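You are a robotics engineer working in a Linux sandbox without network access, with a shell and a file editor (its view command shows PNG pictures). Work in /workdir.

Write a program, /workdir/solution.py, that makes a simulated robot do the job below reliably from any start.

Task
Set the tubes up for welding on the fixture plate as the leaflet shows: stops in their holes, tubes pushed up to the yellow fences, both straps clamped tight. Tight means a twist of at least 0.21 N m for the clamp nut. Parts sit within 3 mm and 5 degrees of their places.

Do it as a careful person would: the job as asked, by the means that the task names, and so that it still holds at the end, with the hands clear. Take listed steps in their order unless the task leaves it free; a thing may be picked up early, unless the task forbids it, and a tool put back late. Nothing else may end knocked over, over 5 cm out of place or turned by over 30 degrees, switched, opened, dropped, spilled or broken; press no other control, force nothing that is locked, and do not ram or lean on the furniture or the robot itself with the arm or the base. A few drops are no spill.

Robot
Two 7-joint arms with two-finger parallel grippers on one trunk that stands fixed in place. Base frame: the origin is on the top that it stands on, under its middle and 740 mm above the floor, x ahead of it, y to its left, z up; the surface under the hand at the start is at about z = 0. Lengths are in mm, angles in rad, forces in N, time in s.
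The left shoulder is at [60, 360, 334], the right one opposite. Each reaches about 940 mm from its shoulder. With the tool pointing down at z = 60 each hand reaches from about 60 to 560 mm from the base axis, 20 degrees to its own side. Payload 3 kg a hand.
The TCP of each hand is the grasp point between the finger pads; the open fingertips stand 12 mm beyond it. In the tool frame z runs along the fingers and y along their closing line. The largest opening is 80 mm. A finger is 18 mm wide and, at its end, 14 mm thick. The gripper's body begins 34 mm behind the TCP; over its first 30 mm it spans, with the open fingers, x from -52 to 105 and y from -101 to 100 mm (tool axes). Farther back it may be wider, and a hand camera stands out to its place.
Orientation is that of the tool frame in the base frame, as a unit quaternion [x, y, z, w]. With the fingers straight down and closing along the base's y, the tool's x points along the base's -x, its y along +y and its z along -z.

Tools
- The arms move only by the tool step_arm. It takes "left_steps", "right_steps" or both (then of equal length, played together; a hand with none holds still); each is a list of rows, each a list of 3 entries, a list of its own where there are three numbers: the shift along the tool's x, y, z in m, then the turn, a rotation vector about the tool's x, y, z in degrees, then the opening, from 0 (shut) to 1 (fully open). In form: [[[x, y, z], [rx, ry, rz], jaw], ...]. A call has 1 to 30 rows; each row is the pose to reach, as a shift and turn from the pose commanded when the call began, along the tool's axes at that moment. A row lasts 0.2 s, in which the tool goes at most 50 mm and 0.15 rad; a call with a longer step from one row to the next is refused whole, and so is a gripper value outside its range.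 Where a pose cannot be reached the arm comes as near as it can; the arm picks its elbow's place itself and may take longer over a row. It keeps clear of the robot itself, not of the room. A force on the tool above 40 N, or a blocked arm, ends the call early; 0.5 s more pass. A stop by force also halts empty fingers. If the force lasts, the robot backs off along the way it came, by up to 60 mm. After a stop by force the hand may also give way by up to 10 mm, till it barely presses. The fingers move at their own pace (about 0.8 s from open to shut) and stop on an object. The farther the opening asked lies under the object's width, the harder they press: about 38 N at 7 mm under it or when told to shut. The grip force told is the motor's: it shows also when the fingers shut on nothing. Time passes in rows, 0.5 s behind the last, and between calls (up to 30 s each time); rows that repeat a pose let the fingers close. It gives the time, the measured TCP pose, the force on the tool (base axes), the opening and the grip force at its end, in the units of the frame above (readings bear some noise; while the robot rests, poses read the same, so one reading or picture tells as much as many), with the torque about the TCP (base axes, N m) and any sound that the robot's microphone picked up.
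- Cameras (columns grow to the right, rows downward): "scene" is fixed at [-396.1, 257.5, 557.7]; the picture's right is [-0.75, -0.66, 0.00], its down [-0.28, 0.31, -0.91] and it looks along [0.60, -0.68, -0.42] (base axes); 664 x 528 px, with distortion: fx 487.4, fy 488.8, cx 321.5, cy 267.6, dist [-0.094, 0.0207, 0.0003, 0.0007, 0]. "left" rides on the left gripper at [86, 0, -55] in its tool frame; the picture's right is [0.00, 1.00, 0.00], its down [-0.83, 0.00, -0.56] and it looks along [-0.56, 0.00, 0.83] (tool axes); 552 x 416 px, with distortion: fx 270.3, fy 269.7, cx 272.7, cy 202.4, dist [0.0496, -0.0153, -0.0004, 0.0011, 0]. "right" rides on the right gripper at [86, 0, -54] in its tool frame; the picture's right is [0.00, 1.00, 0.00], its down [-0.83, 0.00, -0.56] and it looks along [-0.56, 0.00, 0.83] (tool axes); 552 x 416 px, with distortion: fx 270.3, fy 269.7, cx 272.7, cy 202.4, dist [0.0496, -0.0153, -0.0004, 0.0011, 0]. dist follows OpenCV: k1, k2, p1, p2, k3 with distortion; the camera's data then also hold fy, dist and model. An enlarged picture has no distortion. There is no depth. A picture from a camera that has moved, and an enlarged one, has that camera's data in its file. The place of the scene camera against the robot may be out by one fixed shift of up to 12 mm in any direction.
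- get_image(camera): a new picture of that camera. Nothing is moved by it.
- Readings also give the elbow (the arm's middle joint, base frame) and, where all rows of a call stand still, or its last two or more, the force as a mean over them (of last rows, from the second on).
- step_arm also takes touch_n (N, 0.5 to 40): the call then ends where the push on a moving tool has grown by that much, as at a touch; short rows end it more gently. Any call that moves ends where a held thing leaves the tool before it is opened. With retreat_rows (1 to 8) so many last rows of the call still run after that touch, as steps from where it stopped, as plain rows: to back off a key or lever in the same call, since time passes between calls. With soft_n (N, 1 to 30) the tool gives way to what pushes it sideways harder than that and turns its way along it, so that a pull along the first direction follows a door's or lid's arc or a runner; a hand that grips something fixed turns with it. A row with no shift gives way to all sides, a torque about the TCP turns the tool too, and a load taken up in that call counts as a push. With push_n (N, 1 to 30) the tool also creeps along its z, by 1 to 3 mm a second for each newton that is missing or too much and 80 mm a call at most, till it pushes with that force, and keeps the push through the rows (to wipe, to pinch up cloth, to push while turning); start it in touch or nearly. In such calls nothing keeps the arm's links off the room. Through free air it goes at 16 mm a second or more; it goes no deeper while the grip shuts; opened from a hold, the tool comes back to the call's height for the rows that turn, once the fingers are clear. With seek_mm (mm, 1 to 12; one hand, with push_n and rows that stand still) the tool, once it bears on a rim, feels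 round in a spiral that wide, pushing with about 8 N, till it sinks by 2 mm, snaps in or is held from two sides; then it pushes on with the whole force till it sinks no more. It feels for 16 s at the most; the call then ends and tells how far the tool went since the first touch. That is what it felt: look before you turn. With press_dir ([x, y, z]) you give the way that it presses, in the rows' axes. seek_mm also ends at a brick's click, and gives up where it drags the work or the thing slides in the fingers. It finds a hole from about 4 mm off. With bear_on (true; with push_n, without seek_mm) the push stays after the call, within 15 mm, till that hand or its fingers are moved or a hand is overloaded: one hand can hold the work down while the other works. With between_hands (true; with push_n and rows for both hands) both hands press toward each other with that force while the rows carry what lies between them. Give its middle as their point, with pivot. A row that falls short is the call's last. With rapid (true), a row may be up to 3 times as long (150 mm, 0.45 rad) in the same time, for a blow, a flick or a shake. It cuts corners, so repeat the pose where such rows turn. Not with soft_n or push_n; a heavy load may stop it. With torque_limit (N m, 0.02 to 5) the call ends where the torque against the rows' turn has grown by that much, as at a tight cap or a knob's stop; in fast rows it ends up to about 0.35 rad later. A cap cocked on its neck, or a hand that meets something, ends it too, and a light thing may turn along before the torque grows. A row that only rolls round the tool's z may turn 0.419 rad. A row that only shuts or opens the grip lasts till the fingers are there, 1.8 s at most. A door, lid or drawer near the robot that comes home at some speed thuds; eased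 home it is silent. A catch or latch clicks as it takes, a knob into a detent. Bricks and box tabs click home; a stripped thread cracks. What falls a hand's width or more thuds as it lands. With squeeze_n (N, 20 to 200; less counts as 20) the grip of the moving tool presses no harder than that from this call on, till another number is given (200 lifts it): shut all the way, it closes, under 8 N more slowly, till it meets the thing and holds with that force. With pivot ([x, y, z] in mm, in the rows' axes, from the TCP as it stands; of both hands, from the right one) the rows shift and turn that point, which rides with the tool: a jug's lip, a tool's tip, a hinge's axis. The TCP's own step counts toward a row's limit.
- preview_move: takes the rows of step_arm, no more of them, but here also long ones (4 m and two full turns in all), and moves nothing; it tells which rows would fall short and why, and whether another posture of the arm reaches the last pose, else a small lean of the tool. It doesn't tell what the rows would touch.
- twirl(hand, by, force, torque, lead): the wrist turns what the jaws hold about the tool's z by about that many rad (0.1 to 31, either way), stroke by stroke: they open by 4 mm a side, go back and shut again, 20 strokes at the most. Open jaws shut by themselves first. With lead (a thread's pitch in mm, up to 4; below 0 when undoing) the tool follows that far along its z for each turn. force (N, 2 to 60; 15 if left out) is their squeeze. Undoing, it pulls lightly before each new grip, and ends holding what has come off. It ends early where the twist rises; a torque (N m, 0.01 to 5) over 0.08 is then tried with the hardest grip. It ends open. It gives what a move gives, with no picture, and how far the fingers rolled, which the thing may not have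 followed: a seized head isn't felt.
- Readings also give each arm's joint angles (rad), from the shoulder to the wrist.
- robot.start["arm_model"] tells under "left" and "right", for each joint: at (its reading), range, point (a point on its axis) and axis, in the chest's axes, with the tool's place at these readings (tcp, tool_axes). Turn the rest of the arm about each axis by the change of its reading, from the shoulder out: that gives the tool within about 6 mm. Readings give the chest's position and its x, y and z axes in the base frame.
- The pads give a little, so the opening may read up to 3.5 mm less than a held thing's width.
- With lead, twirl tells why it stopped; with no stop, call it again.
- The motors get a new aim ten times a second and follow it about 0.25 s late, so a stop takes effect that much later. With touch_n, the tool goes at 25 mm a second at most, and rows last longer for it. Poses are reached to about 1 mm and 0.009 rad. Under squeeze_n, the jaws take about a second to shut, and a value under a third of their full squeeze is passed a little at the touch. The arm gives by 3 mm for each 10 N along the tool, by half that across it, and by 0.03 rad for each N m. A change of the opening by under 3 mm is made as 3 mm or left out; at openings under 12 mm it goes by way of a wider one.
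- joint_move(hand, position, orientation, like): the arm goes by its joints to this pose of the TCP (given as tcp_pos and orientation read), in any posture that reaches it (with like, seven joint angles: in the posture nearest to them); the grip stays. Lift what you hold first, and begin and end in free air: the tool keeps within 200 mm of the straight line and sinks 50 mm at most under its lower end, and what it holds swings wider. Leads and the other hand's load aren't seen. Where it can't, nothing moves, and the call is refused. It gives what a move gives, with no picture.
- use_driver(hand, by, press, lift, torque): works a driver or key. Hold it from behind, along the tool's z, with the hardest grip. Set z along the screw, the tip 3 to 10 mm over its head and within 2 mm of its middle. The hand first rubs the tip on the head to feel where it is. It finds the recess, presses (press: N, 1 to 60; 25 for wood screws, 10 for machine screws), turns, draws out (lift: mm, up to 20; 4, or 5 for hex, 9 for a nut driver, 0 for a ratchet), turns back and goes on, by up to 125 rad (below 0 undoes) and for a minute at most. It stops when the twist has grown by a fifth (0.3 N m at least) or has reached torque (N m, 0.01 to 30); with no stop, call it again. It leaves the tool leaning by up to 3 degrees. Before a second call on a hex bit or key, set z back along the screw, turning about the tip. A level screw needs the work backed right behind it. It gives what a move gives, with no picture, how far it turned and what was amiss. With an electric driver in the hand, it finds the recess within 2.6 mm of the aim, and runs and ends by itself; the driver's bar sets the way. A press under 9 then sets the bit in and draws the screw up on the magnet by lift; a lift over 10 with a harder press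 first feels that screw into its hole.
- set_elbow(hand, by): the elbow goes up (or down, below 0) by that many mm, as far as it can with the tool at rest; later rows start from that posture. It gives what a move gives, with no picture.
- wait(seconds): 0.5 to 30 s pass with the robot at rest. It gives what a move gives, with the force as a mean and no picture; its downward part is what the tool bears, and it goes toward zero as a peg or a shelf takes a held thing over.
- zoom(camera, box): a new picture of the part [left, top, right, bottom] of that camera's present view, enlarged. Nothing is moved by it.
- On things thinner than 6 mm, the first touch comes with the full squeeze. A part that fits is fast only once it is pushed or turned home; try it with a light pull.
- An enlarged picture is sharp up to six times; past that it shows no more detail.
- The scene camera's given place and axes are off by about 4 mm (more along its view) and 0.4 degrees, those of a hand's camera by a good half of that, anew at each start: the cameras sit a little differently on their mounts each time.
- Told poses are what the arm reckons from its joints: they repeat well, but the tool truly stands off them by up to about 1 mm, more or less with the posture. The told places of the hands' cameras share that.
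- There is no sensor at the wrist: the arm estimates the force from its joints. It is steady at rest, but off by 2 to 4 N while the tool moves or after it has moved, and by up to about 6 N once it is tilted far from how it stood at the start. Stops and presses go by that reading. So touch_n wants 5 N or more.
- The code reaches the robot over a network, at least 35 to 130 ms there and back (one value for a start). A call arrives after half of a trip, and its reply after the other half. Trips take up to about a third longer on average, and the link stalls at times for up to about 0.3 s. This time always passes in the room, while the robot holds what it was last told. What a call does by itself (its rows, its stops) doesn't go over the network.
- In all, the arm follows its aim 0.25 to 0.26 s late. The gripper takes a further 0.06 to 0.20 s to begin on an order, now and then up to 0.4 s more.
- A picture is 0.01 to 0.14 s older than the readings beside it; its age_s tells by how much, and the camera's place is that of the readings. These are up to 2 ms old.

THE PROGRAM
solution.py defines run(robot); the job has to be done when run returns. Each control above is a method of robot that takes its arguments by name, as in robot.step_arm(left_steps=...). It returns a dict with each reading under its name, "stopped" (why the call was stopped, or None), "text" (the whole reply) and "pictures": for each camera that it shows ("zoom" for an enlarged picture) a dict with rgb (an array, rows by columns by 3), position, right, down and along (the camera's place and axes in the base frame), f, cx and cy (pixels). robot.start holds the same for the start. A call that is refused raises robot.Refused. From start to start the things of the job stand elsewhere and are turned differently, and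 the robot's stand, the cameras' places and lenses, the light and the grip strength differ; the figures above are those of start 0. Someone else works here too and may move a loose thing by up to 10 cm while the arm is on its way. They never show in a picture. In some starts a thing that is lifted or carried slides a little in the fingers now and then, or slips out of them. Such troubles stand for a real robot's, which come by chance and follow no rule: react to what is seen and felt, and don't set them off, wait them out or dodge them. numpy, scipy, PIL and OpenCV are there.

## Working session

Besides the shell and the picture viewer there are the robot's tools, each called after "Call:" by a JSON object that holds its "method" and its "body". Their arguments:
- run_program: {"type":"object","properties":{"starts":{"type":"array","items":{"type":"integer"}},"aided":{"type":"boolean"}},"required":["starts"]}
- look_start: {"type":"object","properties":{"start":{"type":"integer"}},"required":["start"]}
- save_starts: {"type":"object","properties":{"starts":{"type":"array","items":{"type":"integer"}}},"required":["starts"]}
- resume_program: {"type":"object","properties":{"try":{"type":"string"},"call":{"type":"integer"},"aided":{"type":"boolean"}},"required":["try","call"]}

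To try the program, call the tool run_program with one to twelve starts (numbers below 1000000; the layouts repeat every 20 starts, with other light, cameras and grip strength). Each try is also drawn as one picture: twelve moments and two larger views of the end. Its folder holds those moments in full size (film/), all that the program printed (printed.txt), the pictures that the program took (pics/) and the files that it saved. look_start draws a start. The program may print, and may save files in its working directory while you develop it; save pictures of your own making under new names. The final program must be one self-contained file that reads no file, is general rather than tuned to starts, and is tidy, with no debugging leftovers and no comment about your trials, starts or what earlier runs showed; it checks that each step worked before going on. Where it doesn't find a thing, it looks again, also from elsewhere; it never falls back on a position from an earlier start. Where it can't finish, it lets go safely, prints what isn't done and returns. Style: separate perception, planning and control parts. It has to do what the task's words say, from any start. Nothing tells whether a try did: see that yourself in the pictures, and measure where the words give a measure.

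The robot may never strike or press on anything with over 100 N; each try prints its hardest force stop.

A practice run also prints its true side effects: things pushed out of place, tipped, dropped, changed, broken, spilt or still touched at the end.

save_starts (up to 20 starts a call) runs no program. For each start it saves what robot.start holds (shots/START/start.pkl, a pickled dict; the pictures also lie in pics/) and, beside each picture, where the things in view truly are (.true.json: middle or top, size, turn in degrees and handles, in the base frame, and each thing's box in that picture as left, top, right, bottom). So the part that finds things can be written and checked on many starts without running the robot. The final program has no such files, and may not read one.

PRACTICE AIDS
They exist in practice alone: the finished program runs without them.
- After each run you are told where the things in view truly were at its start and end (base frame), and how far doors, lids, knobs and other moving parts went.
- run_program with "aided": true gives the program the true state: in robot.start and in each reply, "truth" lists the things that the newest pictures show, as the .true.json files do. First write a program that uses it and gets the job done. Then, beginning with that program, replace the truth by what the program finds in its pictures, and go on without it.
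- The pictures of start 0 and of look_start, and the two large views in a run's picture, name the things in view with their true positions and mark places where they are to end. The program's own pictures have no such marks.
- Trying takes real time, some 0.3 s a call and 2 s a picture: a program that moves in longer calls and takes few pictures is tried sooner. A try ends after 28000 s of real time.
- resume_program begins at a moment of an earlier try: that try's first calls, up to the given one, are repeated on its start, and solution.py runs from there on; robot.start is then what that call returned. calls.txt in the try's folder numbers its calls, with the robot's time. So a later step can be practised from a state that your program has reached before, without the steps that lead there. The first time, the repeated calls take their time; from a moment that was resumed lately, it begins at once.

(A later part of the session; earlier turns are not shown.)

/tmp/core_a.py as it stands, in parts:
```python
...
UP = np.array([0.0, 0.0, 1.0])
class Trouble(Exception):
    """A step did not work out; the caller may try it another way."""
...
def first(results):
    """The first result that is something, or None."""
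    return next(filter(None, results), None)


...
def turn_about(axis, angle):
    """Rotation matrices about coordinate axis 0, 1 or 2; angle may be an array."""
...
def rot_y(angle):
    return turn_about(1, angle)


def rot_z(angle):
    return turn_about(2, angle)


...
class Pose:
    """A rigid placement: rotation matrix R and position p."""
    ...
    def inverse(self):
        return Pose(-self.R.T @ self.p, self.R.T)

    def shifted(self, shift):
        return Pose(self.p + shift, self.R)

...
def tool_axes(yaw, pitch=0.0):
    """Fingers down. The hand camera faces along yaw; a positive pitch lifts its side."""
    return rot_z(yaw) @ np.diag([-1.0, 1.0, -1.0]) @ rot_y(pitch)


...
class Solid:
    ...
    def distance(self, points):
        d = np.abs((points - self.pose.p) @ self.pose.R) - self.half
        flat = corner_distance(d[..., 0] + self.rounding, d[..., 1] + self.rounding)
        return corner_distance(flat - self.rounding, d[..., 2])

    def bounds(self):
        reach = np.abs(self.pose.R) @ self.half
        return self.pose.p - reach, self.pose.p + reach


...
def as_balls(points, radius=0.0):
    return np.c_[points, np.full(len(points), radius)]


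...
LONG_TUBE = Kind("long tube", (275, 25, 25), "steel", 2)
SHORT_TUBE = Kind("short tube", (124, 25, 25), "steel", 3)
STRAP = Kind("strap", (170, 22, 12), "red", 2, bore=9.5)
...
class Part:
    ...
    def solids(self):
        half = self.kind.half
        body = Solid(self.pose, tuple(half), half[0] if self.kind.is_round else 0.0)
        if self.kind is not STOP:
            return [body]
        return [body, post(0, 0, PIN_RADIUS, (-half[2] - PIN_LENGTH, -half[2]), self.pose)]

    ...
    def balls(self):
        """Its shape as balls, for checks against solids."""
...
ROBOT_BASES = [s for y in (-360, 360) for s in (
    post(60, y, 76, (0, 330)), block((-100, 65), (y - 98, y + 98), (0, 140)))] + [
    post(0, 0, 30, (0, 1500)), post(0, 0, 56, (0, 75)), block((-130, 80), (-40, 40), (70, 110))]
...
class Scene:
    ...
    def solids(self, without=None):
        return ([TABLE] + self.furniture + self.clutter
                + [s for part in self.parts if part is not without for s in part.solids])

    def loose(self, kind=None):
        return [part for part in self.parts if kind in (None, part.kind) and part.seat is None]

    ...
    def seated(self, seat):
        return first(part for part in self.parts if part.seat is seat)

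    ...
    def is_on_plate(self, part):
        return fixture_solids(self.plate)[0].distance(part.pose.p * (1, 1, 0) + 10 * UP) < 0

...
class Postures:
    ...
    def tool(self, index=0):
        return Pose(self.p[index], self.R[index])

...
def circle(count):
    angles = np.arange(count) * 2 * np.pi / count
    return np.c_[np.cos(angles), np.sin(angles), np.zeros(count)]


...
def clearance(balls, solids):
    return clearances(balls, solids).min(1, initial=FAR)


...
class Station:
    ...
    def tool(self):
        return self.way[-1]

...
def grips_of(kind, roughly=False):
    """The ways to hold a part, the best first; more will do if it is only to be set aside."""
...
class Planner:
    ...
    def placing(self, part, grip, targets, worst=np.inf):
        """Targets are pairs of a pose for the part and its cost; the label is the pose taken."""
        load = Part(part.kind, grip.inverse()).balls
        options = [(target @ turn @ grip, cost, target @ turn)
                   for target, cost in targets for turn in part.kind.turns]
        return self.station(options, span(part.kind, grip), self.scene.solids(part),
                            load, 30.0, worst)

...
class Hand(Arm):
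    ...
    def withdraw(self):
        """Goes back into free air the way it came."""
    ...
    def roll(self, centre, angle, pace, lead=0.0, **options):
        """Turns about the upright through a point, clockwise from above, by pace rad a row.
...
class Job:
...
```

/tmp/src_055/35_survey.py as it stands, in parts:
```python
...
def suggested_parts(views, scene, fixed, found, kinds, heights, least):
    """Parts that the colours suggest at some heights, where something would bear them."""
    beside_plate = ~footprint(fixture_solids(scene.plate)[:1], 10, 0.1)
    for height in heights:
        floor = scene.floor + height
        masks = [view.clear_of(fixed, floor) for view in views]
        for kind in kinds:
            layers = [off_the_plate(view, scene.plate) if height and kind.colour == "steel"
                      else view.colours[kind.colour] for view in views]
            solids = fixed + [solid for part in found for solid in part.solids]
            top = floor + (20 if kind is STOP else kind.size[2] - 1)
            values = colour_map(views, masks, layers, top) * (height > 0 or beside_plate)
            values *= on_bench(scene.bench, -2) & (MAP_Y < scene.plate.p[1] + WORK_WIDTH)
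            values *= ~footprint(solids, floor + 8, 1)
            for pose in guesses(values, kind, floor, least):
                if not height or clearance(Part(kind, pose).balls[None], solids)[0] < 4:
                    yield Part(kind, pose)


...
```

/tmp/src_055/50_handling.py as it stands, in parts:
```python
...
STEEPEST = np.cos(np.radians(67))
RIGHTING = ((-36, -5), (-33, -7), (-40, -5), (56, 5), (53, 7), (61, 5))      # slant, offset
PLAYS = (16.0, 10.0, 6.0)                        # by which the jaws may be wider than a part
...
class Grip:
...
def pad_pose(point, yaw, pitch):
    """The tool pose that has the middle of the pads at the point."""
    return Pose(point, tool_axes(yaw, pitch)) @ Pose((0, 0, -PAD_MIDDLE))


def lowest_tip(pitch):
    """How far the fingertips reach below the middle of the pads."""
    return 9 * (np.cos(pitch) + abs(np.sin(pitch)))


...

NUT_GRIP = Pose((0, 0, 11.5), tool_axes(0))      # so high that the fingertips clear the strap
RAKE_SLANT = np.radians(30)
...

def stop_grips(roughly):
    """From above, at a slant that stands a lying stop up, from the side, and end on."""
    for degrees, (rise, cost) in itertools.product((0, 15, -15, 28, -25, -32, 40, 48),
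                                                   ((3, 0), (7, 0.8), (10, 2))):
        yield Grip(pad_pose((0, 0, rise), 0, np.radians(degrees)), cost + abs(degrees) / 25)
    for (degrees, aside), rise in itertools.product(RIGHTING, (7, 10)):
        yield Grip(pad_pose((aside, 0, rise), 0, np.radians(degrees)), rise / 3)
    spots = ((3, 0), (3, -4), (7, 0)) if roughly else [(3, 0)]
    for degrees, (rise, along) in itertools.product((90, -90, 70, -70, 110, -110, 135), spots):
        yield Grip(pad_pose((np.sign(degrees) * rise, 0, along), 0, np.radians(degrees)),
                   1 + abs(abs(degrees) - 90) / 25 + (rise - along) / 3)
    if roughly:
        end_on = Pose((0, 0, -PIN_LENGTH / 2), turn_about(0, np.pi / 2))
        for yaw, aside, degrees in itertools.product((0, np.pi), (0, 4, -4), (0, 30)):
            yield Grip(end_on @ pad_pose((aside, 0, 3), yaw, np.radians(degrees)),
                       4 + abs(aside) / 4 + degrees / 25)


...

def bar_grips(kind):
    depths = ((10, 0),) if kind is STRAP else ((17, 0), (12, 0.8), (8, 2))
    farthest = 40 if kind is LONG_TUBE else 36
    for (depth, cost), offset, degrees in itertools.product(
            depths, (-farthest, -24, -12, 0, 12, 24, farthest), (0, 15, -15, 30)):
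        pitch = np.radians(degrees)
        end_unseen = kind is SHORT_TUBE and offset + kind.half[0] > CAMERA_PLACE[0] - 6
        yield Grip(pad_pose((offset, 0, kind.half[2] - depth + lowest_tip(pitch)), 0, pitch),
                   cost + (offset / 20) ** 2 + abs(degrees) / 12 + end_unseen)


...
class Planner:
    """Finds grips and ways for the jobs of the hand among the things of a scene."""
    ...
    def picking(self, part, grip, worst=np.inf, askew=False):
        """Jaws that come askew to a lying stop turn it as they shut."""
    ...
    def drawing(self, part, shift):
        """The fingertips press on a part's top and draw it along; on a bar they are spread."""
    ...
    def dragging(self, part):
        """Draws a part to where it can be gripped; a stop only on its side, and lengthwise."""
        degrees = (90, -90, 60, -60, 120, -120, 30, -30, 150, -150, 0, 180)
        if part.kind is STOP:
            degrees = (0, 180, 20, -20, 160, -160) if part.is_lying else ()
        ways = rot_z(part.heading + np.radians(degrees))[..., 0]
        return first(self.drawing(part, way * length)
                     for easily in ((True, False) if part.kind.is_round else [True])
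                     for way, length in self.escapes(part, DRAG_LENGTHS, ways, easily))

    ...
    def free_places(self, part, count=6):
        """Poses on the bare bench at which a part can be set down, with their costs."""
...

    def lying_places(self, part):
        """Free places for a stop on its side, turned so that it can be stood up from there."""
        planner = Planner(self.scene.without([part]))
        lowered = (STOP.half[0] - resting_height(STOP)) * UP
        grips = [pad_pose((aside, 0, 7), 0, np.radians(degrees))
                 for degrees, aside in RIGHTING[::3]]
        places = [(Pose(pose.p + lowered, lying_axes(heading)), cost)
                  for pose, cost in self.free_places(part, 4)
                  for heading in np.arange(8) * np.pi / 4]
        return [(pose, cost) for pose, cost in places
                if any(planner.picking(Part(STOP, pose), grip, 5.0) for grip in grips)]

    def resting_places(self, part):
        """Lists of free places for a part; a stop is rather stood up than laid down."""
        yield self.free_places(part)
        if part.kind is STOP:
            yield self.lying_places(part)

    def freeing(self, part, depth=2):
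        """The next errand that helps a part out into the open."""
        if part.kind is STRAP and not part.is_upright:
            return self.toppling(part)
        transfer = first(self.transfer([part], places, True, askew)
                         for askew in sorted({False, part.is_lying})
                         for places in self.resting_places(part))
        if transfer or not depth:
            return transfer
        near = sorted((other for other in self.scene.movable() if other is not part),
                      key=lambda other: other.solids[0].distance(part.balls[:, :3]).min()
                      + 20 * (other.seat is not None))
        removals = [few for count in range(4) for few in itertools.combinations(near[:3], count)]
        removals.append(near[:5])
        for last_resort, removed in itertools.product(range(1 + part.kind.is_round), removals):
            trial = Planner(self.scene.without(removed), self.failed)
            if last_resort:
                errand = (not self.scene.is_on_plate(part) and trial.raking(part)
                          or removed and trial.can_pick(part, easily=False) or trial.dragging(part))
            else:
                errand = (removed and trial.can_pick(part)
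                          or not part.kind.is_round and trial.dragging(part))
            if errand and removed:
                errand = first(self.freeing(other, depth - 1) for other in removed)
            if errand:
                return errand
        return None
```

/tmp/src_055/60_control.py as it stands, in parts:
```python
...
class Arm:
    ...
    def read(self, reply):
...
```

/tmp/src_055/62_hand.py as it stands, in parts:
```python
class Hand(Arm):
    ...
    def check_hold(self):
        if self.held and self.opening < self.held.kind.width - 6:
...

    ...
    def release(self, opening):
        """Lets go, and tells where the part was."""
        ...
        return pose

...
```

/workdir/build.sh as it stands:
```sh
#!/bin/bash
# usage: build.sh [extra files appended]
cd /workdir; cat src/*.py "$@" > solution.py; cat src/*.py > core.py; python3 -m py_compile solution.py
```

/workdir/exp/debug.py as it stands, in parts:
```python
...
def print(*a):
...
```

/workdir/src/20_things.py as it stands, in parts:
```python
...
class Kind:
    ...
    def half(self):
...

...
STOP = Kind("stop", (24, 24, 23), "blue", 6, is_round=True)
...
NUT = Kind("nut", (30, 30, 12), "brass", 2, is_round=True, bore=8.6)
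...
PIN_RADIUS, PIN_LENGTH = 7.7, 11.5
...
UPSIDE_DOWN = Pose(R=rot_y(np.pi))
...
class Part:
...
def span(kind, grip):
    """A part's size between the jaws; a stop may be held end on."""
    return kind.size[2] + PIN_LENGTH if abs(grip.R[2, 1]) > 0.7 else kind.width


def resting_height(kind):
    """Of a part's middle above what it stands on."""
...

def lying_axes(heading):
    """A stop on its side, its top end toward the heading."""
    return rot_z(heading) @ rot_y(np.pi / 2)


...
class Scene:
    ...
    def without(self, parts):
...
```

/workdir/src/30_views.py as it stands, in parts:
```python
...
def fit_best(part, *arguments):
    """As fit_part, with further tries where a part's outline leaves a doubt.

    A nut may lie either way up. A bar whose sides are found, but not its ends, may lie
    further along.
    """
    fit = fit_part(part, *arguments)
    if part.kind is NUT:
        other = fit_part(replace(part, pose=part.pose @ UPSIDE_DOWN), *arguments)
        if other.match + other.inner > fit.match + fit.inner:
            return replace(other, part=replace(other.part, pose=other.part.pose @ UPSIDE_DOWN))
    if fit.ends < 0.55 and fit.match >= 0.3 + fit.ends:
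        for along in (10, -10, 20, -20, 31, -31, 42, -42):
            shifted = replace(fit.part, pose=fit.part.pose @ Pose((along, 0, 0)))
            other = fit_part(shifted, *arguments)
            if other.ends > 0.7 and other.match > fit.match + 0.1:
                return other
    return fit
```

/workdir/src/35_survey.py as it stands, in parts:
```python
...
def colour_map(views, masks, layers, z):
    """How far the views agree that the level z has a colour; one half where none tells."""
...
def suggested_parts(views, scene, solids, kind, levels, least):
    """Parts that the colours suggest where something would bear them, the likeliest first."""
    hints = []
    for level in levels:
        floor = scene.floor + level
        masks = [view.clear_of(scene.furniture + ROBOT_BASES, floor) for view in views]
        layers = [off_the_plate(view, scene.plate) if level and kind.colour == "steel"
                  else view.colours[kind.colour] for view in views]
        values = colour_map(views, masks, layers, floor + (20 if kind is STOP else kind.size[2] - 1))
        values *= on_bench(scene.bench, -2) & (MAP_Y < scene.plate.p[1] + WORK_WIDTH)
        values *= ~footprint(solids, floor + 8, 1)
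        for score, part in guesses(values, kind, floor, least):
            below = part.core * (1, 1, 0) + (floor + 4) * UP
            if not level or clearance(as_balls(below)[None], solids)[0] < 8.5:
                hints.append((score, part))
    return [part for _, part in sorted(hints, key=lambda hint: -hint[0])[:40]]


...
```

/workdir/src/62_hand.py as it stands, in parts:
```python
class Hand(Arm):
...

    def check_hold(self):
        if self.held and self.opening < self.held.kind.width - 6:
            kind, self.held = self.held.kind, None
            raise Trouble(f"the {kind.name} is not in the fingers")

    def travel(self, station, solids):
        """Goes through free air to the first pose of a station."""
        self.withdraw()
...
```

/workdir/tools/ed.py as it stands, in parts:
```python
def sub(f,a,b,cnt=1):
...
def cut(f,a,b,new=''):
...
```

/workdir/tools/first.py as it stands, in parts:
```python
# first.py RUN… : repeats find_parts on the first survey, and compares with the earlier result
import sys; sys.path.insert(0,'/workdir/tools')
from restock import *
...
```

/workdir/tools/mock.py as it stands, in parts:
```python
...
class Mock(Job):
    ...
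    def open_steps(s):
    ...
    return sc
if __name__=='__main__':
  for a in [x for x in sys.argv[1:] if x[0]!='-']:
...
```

```bash
cd /workdir && cat > /tmp/e6.py <<'EOF'
exec(open('tools/ed.py').read())
f='src/50_handling.py'
cut(f,'def stop_grips(','def bar_grips(','''def righting_grips(kind):
    """At a slant that lets the hand stand a lying round part up."""
    rises, share = ((7, 10), 1.0) if kind is STOP else ([11], 0.5)
    for rise, (degrees, aside) in itertools.product(rises, RIGHTING):
        yield Grip(pad_pose((share * aside, 0, rise), 0, np.radians(degrees)), rise / 3)


def end_on_grips(kind):
    middle = Pose((0, 0, (kind.half[2] - resting_height(kind)) / 2), turn_about(0, np.pi / 2))
    for yaw, aside, degrees in itertools.product((0, np.pi), (0, 4, -4), (0, 30)):
        yield Grip(middle @ pad_pose((aside, 0, 3), yaw, np.radians(degrees)),
                   4 + abs(aside) / 4 + degrees / 25)


def stop_grips(roughly):
    """From above and from the side; if need be also end on, and past the pin."""
    for degrees, (rise, cost) in itertools.product((0, 15, -15, 28, -25, -32, 40, 48),
                                                   ((3, 0), (7, 0.8), (10, 2))):
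        yield Grip(pad_pose((0, 0, rise), 0, np.radians(degrees)), cost + abs(degrees) / 25)
    yield from righting_grips(STOP)
    spots = ((3, 0), (3, -4), (7, 0)) if roughly else [(3, 0)]
    for degrees, (rise, along) in itertools.product((90, -90, 70, -70, 110, -110, 135), spots):
        yield Grip(pad_pose((np.sign(degrees) * rise, 0, along), 0, np.radians(degrees)),
                   1 + abs(abs(degrees) - 90) / 25 + (rise - along) / 3)
    if roughly:
        yield from end_on_grips(STOP)
        for degrees, aside in ((146, 5), (151, 5), (-126, -5), (180, 0), (160, 0), (-155, 0)):
            yield Grip(pad_pose((aside, 0, -7), 0, np.radians(degrees)), 4.0)


def nut_grips(roughly):
    """From above; if need be also aslant, and in the ways that suit a nut on its rim."""
    pitches = np.radians((0, 18, -18, 35, 50) if roughly else [0])
    for gap, pitch in itertools.product((2, 4), pitches):
        yield Grip(pad_pose((0, 0, lowest_tip(pitch) + gap - NUT.half[2]), 0, pitch),
                   gap / 2 - 1 + 3 * abs(pitch))
    if roughly:
        yield from righting_grips(NUT)
        yield from end_on_grips(NUT)
        for degrees in (90, 70, 115):
            yield Grip(pad_pose((5, 0, 2), 0, np.radians(degrees)), 3 + abs(degrees - 90) / 25)


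''')
sub(f,'''RIGHTING = ((-36, -5), (-33, -7), (-40, -5), (56, 5), (53, 7), (61, 5))  ''','''RIGHTING = ((-36, -5), (56, 5), (-33, -7), (53, 7), (-40, -5), (61, 5))  ''')
cut(f,'    def lying_places(','    def freeing(','''    def lying_places(self, part):
        """Free places for a round part on its side, so turned that it can be stood up."""
        kind, planner = part.kind, Planner(self.scene.without([part]))
        lowered = (kind.half[0] - resting_height(kind)) * UP
        grips = list(righting_grips(kind))[:2]
        places = [(Pose(pose.p + lowered, lying_axes(heading)), cost)
                  for pose, cost in self.free_places(part, 4)
                  for heading in np.arange(8) * np.pi / 4]
        return [(pose, cost) for pose, cost in places
                if any(planner.picking(Part(kind, pose), grip.tool, 5.0) for grip in grips)]

    def resting_places(self, part):
        """Lists of free places for a part: upright, else on its side, else on its head."""
        upright = self.free_places(part)
        yield upright
        if part.kind.is_round:
            yield self.lying_places(part)
        if part.kind is STOP:
            yield [(pose.shifted(-PIN_LENGTH * UP) @ UPSIDE_DOWN, cost) for pose, cost in upright]

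''')
sub(f,'''        return first(self.drawing(part, way * length)
                     for easily in ((True, False) if part.kind.is_round else [True])
''','''        return first(self.drawing(part, way * length) for easily in (True, False)
''')
sub(f,'''NUT_GRIP = Pose((0, 0, 11.5), tool_axes(0))   ''','''NUT_GRIP = Pose((0, 0, 10.0), tool_axes(0))   ''')
f='src/20_things.py'
sub(f,'''    """A part's size between the jaws; a stop may be held end on."""
    return kind.size[2] + PIN_LENGTH if''','''    """A part's size between the jaws; a round one may be held end on."""
    return kind.half[2] + resting_height(kind) if''')
sub(f,'''"""A stop on its side, its top''','''"""A round part on its side, its top''')
f='src/62_hand.py'
sub(f,'''    def check_hold(self):
        if self.held and self.opening < self.held.kind.width - 6:
            kind, self.held = self.held.kind, None
            raise Trouble(f"the {kind.name} is not in the fingers")
''','''    def check_hold(self):
        """Where the part is gone, the fingers open a little, lest they hold something else."""
        part = self.held
        if part and self.opening < min(part.kind.width, span(part.kind, part.pose.inverse())) - 6:
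            self.release(self.opening + 12)
            raise Trouble(f"the {part.kind.name} is not in the fingers")
''')
f='src/30_views.py'
sub(f,'''    A nut may lie either way up. A bar''','''    A nut may lie either way up, and then counts as upright. A bar''')
sub(f,''' whose sides are found, but not its ends, may lie
    further along.''',''' whose sides are found,
    but not its ends, may lie further along.''')
sub(f,'''            return replace(other, part=replace(other.part, pose=other.part.pose @ UPSIDE_DOWN))
''','''            flipped = replace(other.part, pose=other.part.pose @ UPSIDE_DOWN)
            return other if part.is_lying else replace(other, part=flipped)
''')
EOF
python3 /tmp/e6.py && ./build.sh exp/debug.py; cat /tmp/first.txt; cat src/60_control.py
```

```text
050_start200 34s True 
050_start201 11s True 


# ======================================================================================
# Control
# ======================================================================================

ROW_TURN = 0.13
MAX_ROWS = 30
TOUCH, FIRM_TOUCH = 8.0, 13.0
SEATED = 2.0             # how far above the end of a way the hand may come to a stand
DRAG_PRESS = 5.5         # by which the hand aims below a part that it drags, for about 20 N
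NUT_OPENING = 42.0
STROKE = 2.6             # that the hand rolls in one go
BINDING_TWIST = 0.42     # N m, that a running nut is not forced beyond
PROOF_TWIST = 0.25       # N m, that a tight nut has to withstand
PECKS = np.vstack([(0, 0, 0), 0.9 * circle(5)[[0, 2, 4, 1, 3]]])


class Arm:
    """One arm: keeps its latest readings and turns wanted poses into calls."""

    def __init__(self, robot, side):
        self.robot, self.side = robot, side
        self.calibration = Calibration()
        self.read(robot.start)
        self.commanded = self.pose
        self.jaw = min(self.opening / FULL_OPENING, 1.0)

    def read(self, reply):
        name = self.side + "_"
        self.reply = reply
        self.readings = np.array(reply[name + "joint angles"], float)
        self.joints = self.readings + self.calibration.offsets
        axes = Rotation.from_quat(reply[name + "orientation"]).as_matrix()
        self.pose = self.calibration.corrected(Pose(reply[name + "tcp_pos"], axes), self.readings)
        self.opening = float(reply[name + "gripper_width"])

    def was_stopped(self, cause):
        return cause in (self.reply.get("stopped") or "")

    @property
    def is_blocked(self):
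        return self.was_stopped("blocked")

    def rows(self, targets, step):
        """Rows that lead from the commanded pose through the targets in straight lines."""
        rows, last = [], self.commanded
        for target in targets:
            twist = last.twist_to(target)
            count = int(max(np.linalg.norm(twist[:3]) / step,
                            np.linalg.norm(twist[3:]) / ROW_TURN)) + 1
            rows += [last.nudged(twist * (k + 1) / count) for k in range(count)]
            last = target
        return rows

    def encode(self, poses):
        twists = [self.commanded.twist_to(pose) for pose in poses]
        return {self.side + "_steps": [[(t[:3] / 1000).tolist(), np.degrees(t[3:]).tolist(),
                                        self.jaw] for t in twists]}

    def play(self, poses, **options):
        """Runs the rows; False if they were stopped or fell short."""
        for begin in range(0, len(poses), MAX_ROWS):
            part = poses[begin:begin + MAX_ROWS]
            try:
                self.read(self.robot.step_arm(**self.encode(part), **options))
            except self.robot.Refused as refusal:
                raise Trouble(f"a move was refused ({refusal})") from refusal
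            if self.reply["stopped"] or "out of reach" in self.reply["text"]:
                self.commanded = self.pose
                return False
            self.commanded = self.pose if "push_n" in options else part[-1]
        return True

    def move(self, *targets, step=20.0, rest=0, **options):
        """Moves in straight lines, by at most step mm a row, and rests for some rows."""
        rows = self.rows(targets, step)
        return self.play(rows + rows[-1:] * rest, **options)

    def reaches(self, *targets):
        """Asks the controller whether it could move through the targets."""
        rows = self.rows(targets, 12.0)
        rows = [rows[int(k)] for k in np.linspace(0, len(rows) - 1, min(len(rows), MAX_ROWS))]
        return "fall short" not in self.robot.preview_move(**self.encode(rows))["text"]

    def set_opening(self, opening, **options):
        self.jaw = float(np.clip(opening / FULL_OPENING, 0, 1))
        self.play([self.commanded] * 2, **options)

    def swing_to(self, joints, halvings=4):
        """Goes to a posture by its joints, in shorter legs if a long one is refused.

        False if it is refused even so, or stopped.
        """
        readings = joints - self.calibration.offsets
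        told = Postures(readings).tool()
        try:
            self.read(self.robot.joint_move(
                hand=self.side, position=told.p.tolist(), like=readings.tolist(),
                orientation=Rotation.from_matrix(told.R).as_quat().tolist()))
        except self.robot.Refused:
            return halvings > 0 and all(self.swing_to(posture, halvings - 1)
                                        for posture in ((self.joints + joints) / 2, joints))
        self.commanded = self.pose if self.reply["stopped"] else Postures(joints).tool()
        return not self.reply["stopped"]
```

```bash
cd /workdir && cat > tools/fuzz.py <<'EOF'
# fuzz.py MODE N SEED : drops a part at random and runs the step on it offline; modes: lying inverted rim nut strap edge short long
import sys,os; sys.path.insert(0,'/workdir/tools')
import mock; from mock import *; from ck import ck
import glob
RUNS=sorted(os.path.basename(r) for r in glob.glob('/workdir/runs/05[01]_*'))
MODES=dict(lying=(STOP,lying_axes),inverted=(STOP,lambda a:rot_y(np.pi)),rim=(NUT,lying_axes),nut=(NUT,rot_z),strap=(STRAP,rot_z),edge=(STRAP,lambda a:rot_z(a)@turn_about(0,np.pi/2)),short=(SHORT_TUBE,rot_z),long=(LONG_TUBE,rot_z))
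def case(mode,seed):
    rng=np.random.default_rng(seed); kind,axes=MODES[mode]; run=RUNS[rng.integers(len(RUNS))]
    cks=[s for s in (ck(run,n) for n in range(1,len(glob.glob(f'/workdir/runs/{run}/ck*.pkl'))+1)) if Job.open_steps(type('o',(),dict(scene=s)))[0][1] is kind and s.loose(kind)]
    sc=cks[rng.integers(len(cks))]; p=sc.loose(kind)[0]; sc.parts=[q for q in sc.parts if q is p or q.seat or q.kind is not kind]; S=sc.solids(p)[1:]+ROBOT_BASES; a0=p.pose.p
    pts=np.vstack([circle(16)*r+z*UP for r,z in ([(12,-11.5),(12,0),(12,9),(7.7,-23),(1,0)] if kind is STOP else [(15,-2),(15,5),(5,0)])]) if kind.is_round else Part(kind,Pose()).balls[:,:3]
    def put(c):
        p.pose=Pose((*c[:2],50),p.pose.R); z=sc.plate.p[2] if sc.is_on_plate(p) else sc.floor; p.pose=p.pose.shifted((z-p.bottom)*UP)
        return clearance(as_balls(p.pose(pts)+0.6*UP)[None],S)[0]>0.3 and p.pose.p[0]>20
    while 1:
        a=rng.uniform(0,7); p.pose=Pose(a0,axes(a)); c=a0+rng.random()*(sc.plate((-50,-110,0))-a0)+rng.normal(0,50,3)
        if put(c): break
    if p.is_lying and rng.random()<0.6:
        d=rot_z(a+np.pi/2)[:,0]
        for k in range(150):
            if not put(c+d): break
            c=c+d
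        put(c)
    return run,sc,p
def attempt(sc):
    J=mock.J=Mock(sc); a,k,s=J.open_steps()[0]
    try:
        for _ in range(14):
            a2,k2,s2=J.open_steps()[0]
            try: getattr(J,a2)(k2,s2); J.hand.withdraw(); sc.seated(s2).done.add(a2)
            except Misfit as m: J.notes.append(str(m)[:30])
            if sc.seated(s): return 'ok',J.notes
    except Trouble as t: J.notes.append(str(t)[:50])
    return 'FAIL',J.notes
if __name__=='__main__':
    mode=sys.argv[1]; plain=0
    for seed in range(int(sys.argv[3]),int(sys.argv[3])+int(sys.argv[2])):
        run,sc,p=case(mode,seed); w='%s %s%s h%.0f'%(run[-3:],'P' if sc.is_on_plate(p) else 'B',sc.plate.inverse()(p.pose.p)[:2].round(),np.degrees(p.heading)); mock.t0=t=time.time(); r,notes=attempt(sc)
        if r=='ok' and len(notes)<3: plain+=1
        else: print(mode,seed,w,r,'%.0fs'%(time.time()-t),'; '.join(notes)[:170],flush=True)
    print(mode,'plain',plain,flush=True)
EOF
export OMP_NUM_THREADS=1; timeout 560 python3 tools/fuzz.py rim 12 0; cat /tmp/first.txt
```

```text
rim 0 217 B[  93. -194.] h108 ok 4s nuL p0>p-15 c5; aside:nut; nuL p54>p-36 c6; aside:nut
rim 1 209 P[   6. -253.] h-28 ok 8s nuL p0>p0 c9; aside:nut; nuL p54>p-36 c6; aside:nut
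rim 2 216 B[  76. -261.] h75 ok 7s nuL p0>p0 c5; aside:nut; nuL p54>p-36 c5; aside:nut
rim 3 216 P[  -9. -116.] h-95 ok 15s aside:strap; what had to make way goes back; nuL p0>p-15 c6; aside:nut; nuL p-34>p56 c5; aside:nut
rim 4 214 P[ -13. -195.] h-155 ok 19s aside:strap; what had to make way goes back; drag:nut 25; nuL p0>p0 c6; aside:nut; nuL p-34>p56 c5; aside:nut
rim 7 219 B[ 137. -191.] h148 ok 4s nuL p0>p0 c4; aside:nut; nuL p-34>p56 c5; aside:nut
rim 8 214 B[  44. -294.] h36 ok 8s nuL p0>p-15 c7; aside:nut; nuL p54>p-36 c6; aside:nut
rim 9 208 B[  5. 285.] h26 ok 4s nuL p0>p0 c4; aside:nut; nuL p54>p-36 c6; aside:nut
rim 10 215 P[  -5. -133.] h83 ok 12s aside:strap; what had to make way goes back; nuL p0>p0 c5; aside:nut; nuL p54>p-36 c6; aside:nut
rim 11 202 B[  69. -288.] h28 ok 4s nuL p0>p-30 c4; aside:nut; nuL p54>p-36 c4; aside:nut
rim plain 2
050_start200 34s True 
050_start201 11s True 
050_start202 38s True 
050_start203 11s True 
050_start204 32s True 
050_start205 11s True 
050_start206 11s True 
```

```bash
cd /workdir && export OMP_NUM_THREADS=1; sed -i "s/len(notes)<3: plain/len(notes)<7: plain/" tools/fuzz.py; (for m in inverted short lying nut strap edge long; do python3 tools/fuzz.py $m 30 0; done > /tmp/fuzz.txt 2>&1 &); sleep 570; cat /tmp/fuzz.txt; tail -n +8 /tmp/first.txt
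```

```text
inverted 0 217 B[   6. -521.] h0 FAIL 6s no stop can be gripped
inverted 3 216 P[-122. -203.] h0 FAIL 36s stL p54>p54 c5; aside:stop; stL p-20>p-20 c6; aside:stop; stL p25>p25 c5; aside:stop; stL p25>p25 c5; aside:stop; stL p25>p25 c5; aside:stop; stL p25>p25 c5; aside:stop; 
inverted 12 212 B[-192. -152.] h0 FAIL 2s no stop can be gripped
inverted 19 211 B[-206. -131.] h0 FAIL 22s stL p-20>p-20 c5; aside:stop; stL p-34>p-34 c5; aside:stop; stL p-34>p-34 c5; aside:stop; stL p-34>p-34 c5; aside:stop; stL p-34>p-34 c5; aside:stop; stL p-34>p-34 c5; as
inverted 27 200 B[-305. -112.] h0 FAIL 4s no stop can be gripped
inverted plain 25
short plain 30
lying 2 216 B[-260. -113.] h120 FAIL 68s no stop can be gripped
lying 3 216 P[-178. -208.] h95 FAIL 105s no stop can be gripped
lying 13 217 P[10. 15.] h-48 FAIL 14s no stop can be gripped
lying plain 27
050_start207 34s True 
050_start208 34s True 
050_start209 10s True 
050_start210 11s True 
050_start211 11s True 
051_start212 10s True 
051_start213 10s True 
051_start214 11s True 
051_start215 34s True 
051_start216 33s True 
051_start217 11s True 
051_start219 33s True 
051_start238 11s True 
```

```bash
cd /workdir && cat > tools/plan_map.py <<'EOF'
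import sys; sys.path.insert(0,'/workdir/tools')
from fuzz import *
def picture(sc,p,k=0.8):
    xs,ys=np.arange(700,-100,-1/k),np.arange(sc.plate.p[1]+400,sc.plate.p[1]-600,-1/k); im=np.full((len(xs),len(ys),3),235,np.uint8)
    col=dict(blue=(255,80,0),red=(0,0,255),steel=(140,140,140),brass=(0,190,230))
    for z in (3,10,19,30,39,50,62,100):
        P=np.stack(np.broadcast_arrays(xs[:,None],ys[None],float(z)),-1)
        for s,c in [(s,(200-z,200-z,180-z)) for s in sc.furniture+sc.clutter+ROBOT_BASES]+[(s,(0,200,0) if q is p else col[q.kind.colour]) for q in sc.parts for s in q.solids]:
            lo,hi=s.bounds(); ix=np.ix_((xs>lo[0])&(xs<hi[0]),(ys>lo[1])&(ys<hi[1]))
            if lo[2]<z<hi[2]: sub=im[ix]; sub[s.distance(P[ix])<0]=c; im[ix]=sub
    return im
if __name__=='__main__':
    cv2.imwrite('/workdir/v/t.png',np.hstack([picture(*case(a.split(':')[0],int(a.split(':')[1]))[1:],k=0.6) for a in sys.argv[1:]]))
EOF
export OMP_NUM_THREADS=1; python3 tools/plan_map.py lying:2 lying:3 lying:13; cat /tmp/fuzz.txt | tail -n +12
```

```text
nut plain 30
strap plain 30
```

View /workdir/v/t.png

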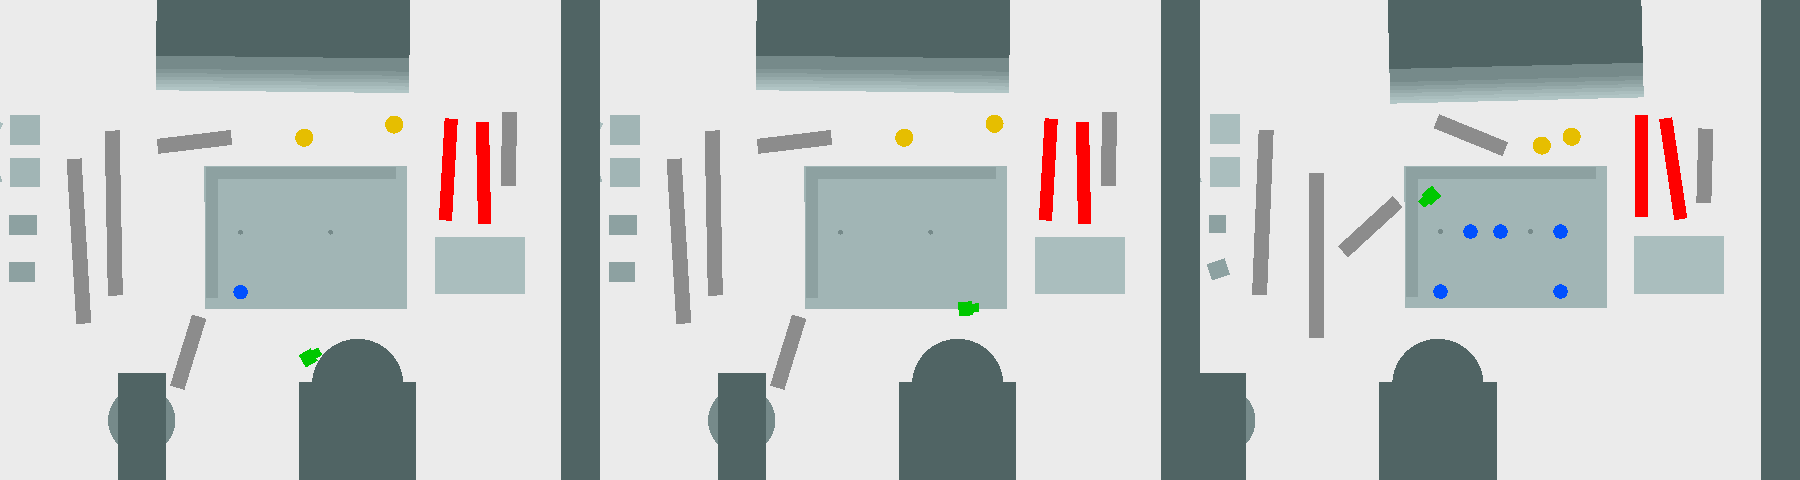

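```bash
cd /workdir && export OMP_NUM_THREADS=1; cat > /tmp/t1.py <<'EOF'
import sys; sys.path.insert(0,'/workdir/tools')
from fuzz import *; from ck import tl
for seed in (3,19):
    run,sc,p=case('inverted',seed); pl=Planner(sc); fp=pl.free_places(p); p.pose=fp[0][0].shifted(-PIN_LENGTH*UP)@UPSIDE_DOWN
    L=pl.lying_places(p); print(run,[(q.p[:2].round().tolist(),round(np.degrees(Part(STOP,q).heading))) for q,c in L])
    for g in grips_of(STOP,True):
        d=np.degrees(np.arctan2(g.tool.R[2,0],-g.tool.R[2,2]))
        if abs(d)>120 and abs(g.tool.R[2,1])<.5:
            a=pl.picking(p,g.tool); b=pl.placing(p,g.tool,L); print('  %.0f'%d,g.tool.p,a and tl(a.tool),b and tl(b.tool))
run,sc,p=case('inverted',0); print(p.pose.p,sc.bench)
EOF
python3 /tmp/t1.py; tail -n +14 /tmp/fuzz.txt
```

```text
051_start216 [([596.0, 120.0], 135), ([596.0, 120.0], 180), ([596.0, 120.0], -135), ([620.0, -576.0], 180), ([572.0, 72.0], 90)]
  135 [ 5.12  0.   -2.12] None None
  146 [ 6.68  0.   -9.49] (590,118,21 y15 p-34) None
  151 [ 6.45  0.   -9.62] (590,118,21 y15 p-29) None
  -126 [-7.43  0.   -8.76] (589,118,20 y-165 p54) None
  180 [  0.   0. -10.] (596,120,22 y150 p0) None
  160 [ 1.03  0.   -9.82] (595,119,22 y45 p-20) None
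  -155 [-1.27  0.   -9.72] (595,119,21 y-135 p25) None
  135 [ 5.12  0.   -6.12] None None
  135 [ 9.12  0.   -2.12] None None
050_start211 [([140.0, -744.0], 90), ([140.0, -744.0], 180), ([548.0, -168.0], 45), ([548.0, -168.0], 90), ([548.0, -168.0], 180), ([140.0, -696.0], 90), ([140.0, -696.0], 135), ([140.0, -696.0], 180), ([140.0, -696.0], -135), ([476.0, -672.0], 180), ([476.0, -672.0], -90)]
  135 [ 5.12  0.   -2.12] None (142,-698,17 y-45 p45)
  146 [ 6.68  0.   -9.49] (133,-744,21 y0 p-34) None
  151 [ 6.45  0.   -9.62] (134,-744,21 y0 p-29) None
  -126 [-7.43  0.   -8.76] (142,-737,20 y75 p54) None
  180 [  0.   0. -10.] (140,-744,22 y0 p0) None
  160 [ 1.03  0.   -9.82] (139,-744,22 y0 p-20) None
  -155 [-1.27  0.   -9.72] (141,-744,21 y0 p25) None
  135 [ 5.12  0.   -6.12] None (144,-700,17 y-45 p45)
  135 [ 9.12  0.   -2.12] None (142,-698,21 y-45 p45)
[ 371.2  -885.32   11.36] [[ -84.    744.83]
 [-893.94  372.  ]]
```

```bash
cd /workdir && export OMP_NUM_THREADS=1; cat > /tmp/e7.py <<'EOF'
exec(open('tools/ed.py').read())
f='src/50_handling.py'
sub(f,'self.free_places(part, 4)','self.free_places(part, 12)')
sub(f,'((146, 5), (151, 5), (-126, -5), (180, 0), (160, 0), (-155, 0))','((143, 7), (-123, -7), (-118, -7), (180, 0), (160, 0), (-155, 0))')
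sub(f,'pad_pose((aside, 0, -7), 0','pad_pose((aside, 0, -9), 0')
EOF
python3 /tmp/e7.py; ./build.sh exp/debug.py; python3 /tmp/t1.py | cut -c1-150; for s in 3 19; do python3 tools/fuzz.py inverted 1 $s; done; tail -n +14 /tmp/fuzz.txt
```

```text
051_start216 [([596.0, 120.0], 135), ([596.0, 120.0], 180), ([596.0, 120.0], -135), ([620.0, -576.0], 180), ([572.0, 72.0], 90), ([236.0, -24.0], 135)
  135 [ 5.12  0.   -2.12] None (548,118,17 y-90 p45)
  143 [  8.81   0.   -11.4 ] (587,118,23 y15 p-37) None
  -123 [ -9.52   0.   -10.63] (587,118,22 y-165 p57) (548,109,22 y90 p-33)
  180 [  0.   0. -12.] (596,120,24 y150 p0) None
  160 [  1.03   0.   -11.82] (595,119,24 y45 p-20) None
  -155 [ -1.27   0.   -11.72] (595,119,23 y-135 p25) None
  135 [ 5.12  0.   -6.12] None (548,114,17 y-90 p45)
  135 [ 9.12  0.   -2.12] None (548,118,21 y-90 p45)
050_start211 [([140.0, -744.0], 90), ([140.0, -744.0], 180), ([548.0, -168.0], 45), ([548.0, -168.0], 90), ([548.0, -168.0], 180), ([140.0, -696.0], 9
  135 [ 5.12  0.   -2.12] None (142,-650,17 y-45 p45)
  143 [  8.81   0.   -11.4 ] (131,-744,23 y0 p-37) None
  -123 [ -9.52   0.   -10.63] (142,-735,22 y75 p57) (140,-659,22 y90 p-33)
  180 [  0.   0. -12.] (140,-744,24 y0 p0) None
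  160 [  1.03   0.   -11.82] (139,-744,24 y0 p-20) None
  -155 [ -1.27   0.   -11.72] (141,-744,23 y0 p25) None
  135 [ 5.12  0.   -6.12] None (140,-654,17 y-90 p45)
  135 [ 9.12  0.   -2.12] None (142,-650,21 y-45 p45)
[ 371.2  -885.32   11.36] [[ -84.    744.83]
 [-893.94  372.  ]]
inverted plain 1
inverted plain 1
edge 25 210 B[ -71. -292.] h0 FAIL 1s no strap can be gripped
edge plain 29
```

```bash
cd /workdir && export OMP_NUM_THREADS=1; cat > /tmp/e8.py <<'EOF'
exec(open('tools/ed.py').read())
f='src/50_handling.py'
sub(f,'''        """Draws a part to where it can be gripped; a stop only on its side, and lengthwise."""
        degrees = (90, -90, 60, -60, 120, -120, 30, -30, 150, -150, 0, 180)
        if part.kind is STOP:
            degrees = (0, 180, 20, -20, 160, -160) if part.is_lying else ()
        ways =''','''        """Draws a part to where it can be gripped; lengthwise if it would else roll."""
        if part.kind is STOP and part.is_upright:
            return None
        degrees = ((0, 180, 20, -20, 160, -160) if part.is_lying
                   else (90, -90, 60, -60, 120, -120, 30, -30, 150, -150, 0, 180))
        ways =''')
EOF
python3 /tmp/e8.py; ./build.sh exp/debug.py; tail -n +16 /tmp/fuzz.txt; for s in 0 12 27; do python3 tools/fuzz.py inverted 1 $s; done; cat tools/resume.py; python3 tools/lint.py
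```

```text
long plain 30
inverted plain 1
inverted 12 212 B[-192. -152.] h0 FAIL 116s no stop can be gripped
inverted plain 0
inverted 27 200 B[-305. -112.] h0 FAIL 161s no stop can be gripped
inverted plain 0
# usage: resume.py RUN_startS CK [extras] -> builds solution.py that resumes at a checkpoint; prints the call number
import sys,glob,pickle,base64,subprocess
d=glob.glob('/workdir/runs/%s*'%sys.argv[1])[0]; raw=open(d+'/ck%s.pkl'%sys.argv[2],'rb').read(); clock=pickle.loads(raw)['clock']
open('/tmp/ck.py','w').write('\nCHECKPOINT=%r\n'%base64.b64encode(raw))
subprocess.run(['./build.sh','/tmp/ck.py','exp/debug.py']+sys.argv[3:],cwd='/workdir')
L=[l.split() for l in open(d+'/calls.txt') if l[0].isdigit()]
print(d.split('/')[-1],'call',[l for l in L if float(l[1])<=clock+0.051 and l[3] not in('get_image','zoom','preview_move')][-1])
1 long lines; max 101
```

```bash
cd /workdir && awk 'length>100{print FILENAME": "$0}' src/*.py; cat > /tmp/e9.py <<'EOF'
exec(open('tools/ed.py').read())
sub('src/35_survey.py','''        values = colour_map(views, masks, layers, floor + (20 if kind is STOP else kind.size[2] - 1))
''','''        top = floor + (20 if kind is STOP else kind.size[2] - 1)
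        values = colour_map(views, masks, layers, top)
''')
EOF
python3 /tmp/e9.py; python3 tools/resume.py 053_start279 16
```

```text
src/35_survey.py:         values = colour_map(views, masks, layers, floor + (20 if kind is STOP else kind.size[2] - 1))
053_start279 call ['619', '1190.0', 's', 'step_arm']
```

Call:
{"method": "resume_program", "body": {"try": "053_start279", "call": 619}}

```text
start 279: the program ran to its end; ended at 1894 s after 309 calls; force stops 0; side effects: none; picture: runs/056_start279/film.png
truly, at the start (base frame, mm): long tube middle [469.0, -81.0, 13.0], turned 0.0 degrees; long tube middle [231.0, -180.0, 13.0], turned -15.0 degrees; short tube middle [293.0, -270.0, 13.0], turned 5.0 degrees; short tube middle [446.0, -225.0, 13.0], turned 8.0 degrees; short tube middle [394.0, -848.0, 13.0], turned 165.0 degrees; round stop middle [270.0, -661.0, 17.0], turned -70.0 degrees; round stop middle [137.0, -619.0, 17.0], turned -23.0 degrees; round stop middle [210.0, -877.0, 17.0], turned -74.0 degrees; round stop middle [143.0, -435.0, 12.0], turned 93.0 degrees; round stop middle [623.0, -782.0, 17.0], turned -128.0 degrees; round stop middle [137.0, -794.0, 17.0], turned -163.0 degrees; clamp strap middle [423.0, -688.0, 6.0], turned -95.0 degrees; clamp strap middle [462.0, -760.0, 6.0], turned -87.0 degrees; clamp nut middle [475.0, -449.0, 6.0], turned -176.0 degrees; clamp nut middle [458.0, -526.0, 6.0], turned 73.0 degrees; stop block middle [260.0, -765.0, 9.0], turned -90.0 degrees
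truly, at the end (base frame, mm): long tube middle [241.0, -465.0, 33.0], turned -90.0 degrees; long tube middle [390.0, -465.0, 33.0], turned -90.0 degrees; short tube middle [316.0, -440.0, 33.0], turned 0.0 degrees; short tube middle [316.0, -340.0, 33.0], turned 180.0 degrees; short tube middle [316.0, -589.0, 33.0], turned 0.0 degrees; round stop middle [215.0, -365.0, 26.0], turned -24.0 degrees; round stop middle [315.0, -415.0, 26.0], turned 7.0 degrees; round stop middle [315.0, -565.0, 26.0], turned 31.0 degrees; round stop middle [315.0, -615.0, 26.0], turned 19.0 degrees; round stop middle [315.0, -465.0, 26.0], turned -141.0 degrees; round stop middle [215.0, -565.0, 26.0], turned -27.0 degrees; clamp strap middle [315.0, -365.0, 51.0], turned -90.0 degrees; clamp strap middle [315.0, -515.0, 51.0], turned -90.0 degrees; clamp nut middle [315.0, -365.0, 63.0], turned 44.0 degrees; clamp nut middle [315.0, -515.0, 63.0], turned 8.0 degrees; stop block middle [260.0, -765.0, 9.0], turned -90.0 degrees
Looking again: no loose strap is to be seen.
Looking again: the strap at (270, -710) is no longer there.
The tubes are set up and both straps are clamped.
```

```bash
cd /workdir && head -30 runs/056_start279/log.txt | cut -c1-190; grep -E "felt|tight|drift" runs/056_start279/log.txt | cut -c1-150; ./build.sh exp/debug.py exp/drop.py
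```

```text
1190 == put_in strap [ -50. -150.   31.] ck1
1190 PRINT Looking again: no loose strap is to be seen.
1223   review v6 True lo(-0.5,-0.7,0.1) lo(-0.3,-0.4,0.1) sh(0.2,-0.7,0.0) sh(0.2,0.1,0.1) sh(0.5,0.8,0.2) st(-1.0,-0.5,0.2)
1223 stock v6 5s [0, 0, 0, 1, 2] plate [ 364.72 -365.22   20.04] clutter []
1223 == put_in strap [ -50. -150.   31.] ck2
1223 freeing the strap at (292, -713) Stroke the strap at (292, -713) 0s
1223 shove {} 0.0 the strap at (292, -713) [-21.76   3.26  -5.  ] (316,-717,46.0 y171 p0) cost 0.3
1242   descend gap 0.2 off [-0.1   0.53] cmd [-0.1  -0.54 -0.04] deg 0.10 F [-0.9  0.2  0.6] 
1245   play True [ 270.14 -709.24   57.06] want [ 269.88 -709.81   57.33] F [ 1.3  0.6 -0.3] 
1248 pick the strap at (270, -710) cost 0.0 0.1 0.7 (270,-710,34.0 y81 p0) -> (315,-515,59.0 y179 p0) open 38.0 38.0
1257   settle v7 strap m 0.56 s 0.82 d [ -8.19 -13.11   5.  ] at [ 261.86 -722.95   31.04] e 0.60
1257 PRINT Looking again: the strap at (270, -710) is no longer there.
1281   review v13 True lo(-0.7,-0.8,0.1) lo(-0.6,-0.6,0.1) sh(0.3,-0.8,0.1) sh(0.1,-0.2,0.0) sh(0.8,0.7,0.2) st(-1.2,-1.0,0.1)
1281 stock v13 6s [0, 0, 0, 1, 2] plate [ 364.72 -365.22   20.04] clutter []
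1281 == put_in strap [ -50. -150.   31.] ck3
1281 pick the strap at (259, -709) cost 0.0 0.1 0.7 (259,-709,34.0 y-97 p0) -> (315,-515,59.0 y179 p0) open 38.0 38.0
1295   settle v14 strap m 0.92 s 1.00 d [-0.38 -0.73 -0.  ] at [ 258.17 -709.37   26.04] e 0.73
1300   descend gap 0.2 off [ 0.04 -0.05] cmd [0.16 0.25 0.23] deg 0.07 F [0.9 1.  2.5] 
1303   picked w 21.5 F [ 1.3  0.8 -1.6]
1309   held v15 m 1.00 s 0.62 d [-0.05 -0.02  0.88] deg [-0.    0.19  0.12] e 1.00
1309   shift [-0.02  0.13]
1316   descend gap 0.7 off [-0.12 -0.18] cmd [0.2  0.46 0.22] deg 0.39 F [-0.9  0.7  3.3] 
1335   shift [ 0.18 -0.02]
1335   shift [0.03 0.21]
1335   shift [ 0.05 -0.  ]
1335   review v18 True lo(-0.5,-0.6,0.0) lo(-0.4,-0.3,0.1) sh(0.1,-1.3,0.1) sh(0.2,-0.0,0.1) sh(-0.2,0.9,0.3) st(-1.1,-0.4,0.1) st(-0.3,0.0,0.4)
1335 == put_in nut [-50.   0.  43.] ck4
1335 pick the nut at (474, -450) cost 0.0 0.2 0.7 (474,-450,14.0 y0 p0) -> (315,-365,78.7 y-105 p0) open 46.0 46.0
1343   settle v19 nut m 1.00 s 1.00 d [-0.44  0.23  0.  ] at [ 473.9  -449.59    6.04] e 0.60
1348   descend gap 0.5 off [-0.23  0.33] cmd [0.03 0.36 0.15] deg 0.19 F [1.1 1.7 0.8] 
1375 == tighten
1392   felt 7.7 squeeze 41.6 [-1.27  0.2   1.38  2.66  2.7  -0.48 -0.01]
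1599   drift 0.00/0.5>0.5 0.04/1.0>1.0 0.02/0.5>0.5 0.01/0.7>0.7 0.03/0.7>0.7 0.02/0.3>0.3 0.05/0.5>0.5 0.04/0.6>0.6 0.02/0.5>0.5 0.06/0.8>0.8 0.05/0.
1614   felt 0.7 squeeze 40.7 [-1.2   0.17  1.31  2.66  2.75 -0.47 -0.06]
1614   tight [ 314.8  -364.83  127.9 ] [-1.2   0.17  1.31  2.66  2.75 -0.47 -0.06]
1649 == tighten
1667   felt 7.7 squeeze 41.3 [-1.54 -0.64  1.3   2.96  1.08  0.71 -2.83]
1864   drift 0.00/0.7>0.7 0.02/0.5>0.5 0.03/0.7>0.7 0.04/0.8>0.8 0.05/0.4>0.4 0.03/0.2>0.2 0.04/0.6>0.6 0.05/0.3>0.3 0.06/0.3>0.3 0.07/0.4>0.4 0.08/0.
1878   felt 0.9 squeeze 41.2 [-1.53 -0.64  1.3   2.96  1.08  0.7  -2.83]
1878   tight [ 314.32 -515.02  127.7 ] [-1.53 -0.64  1.3   2.96  1.08  0.7  -2.83]
```

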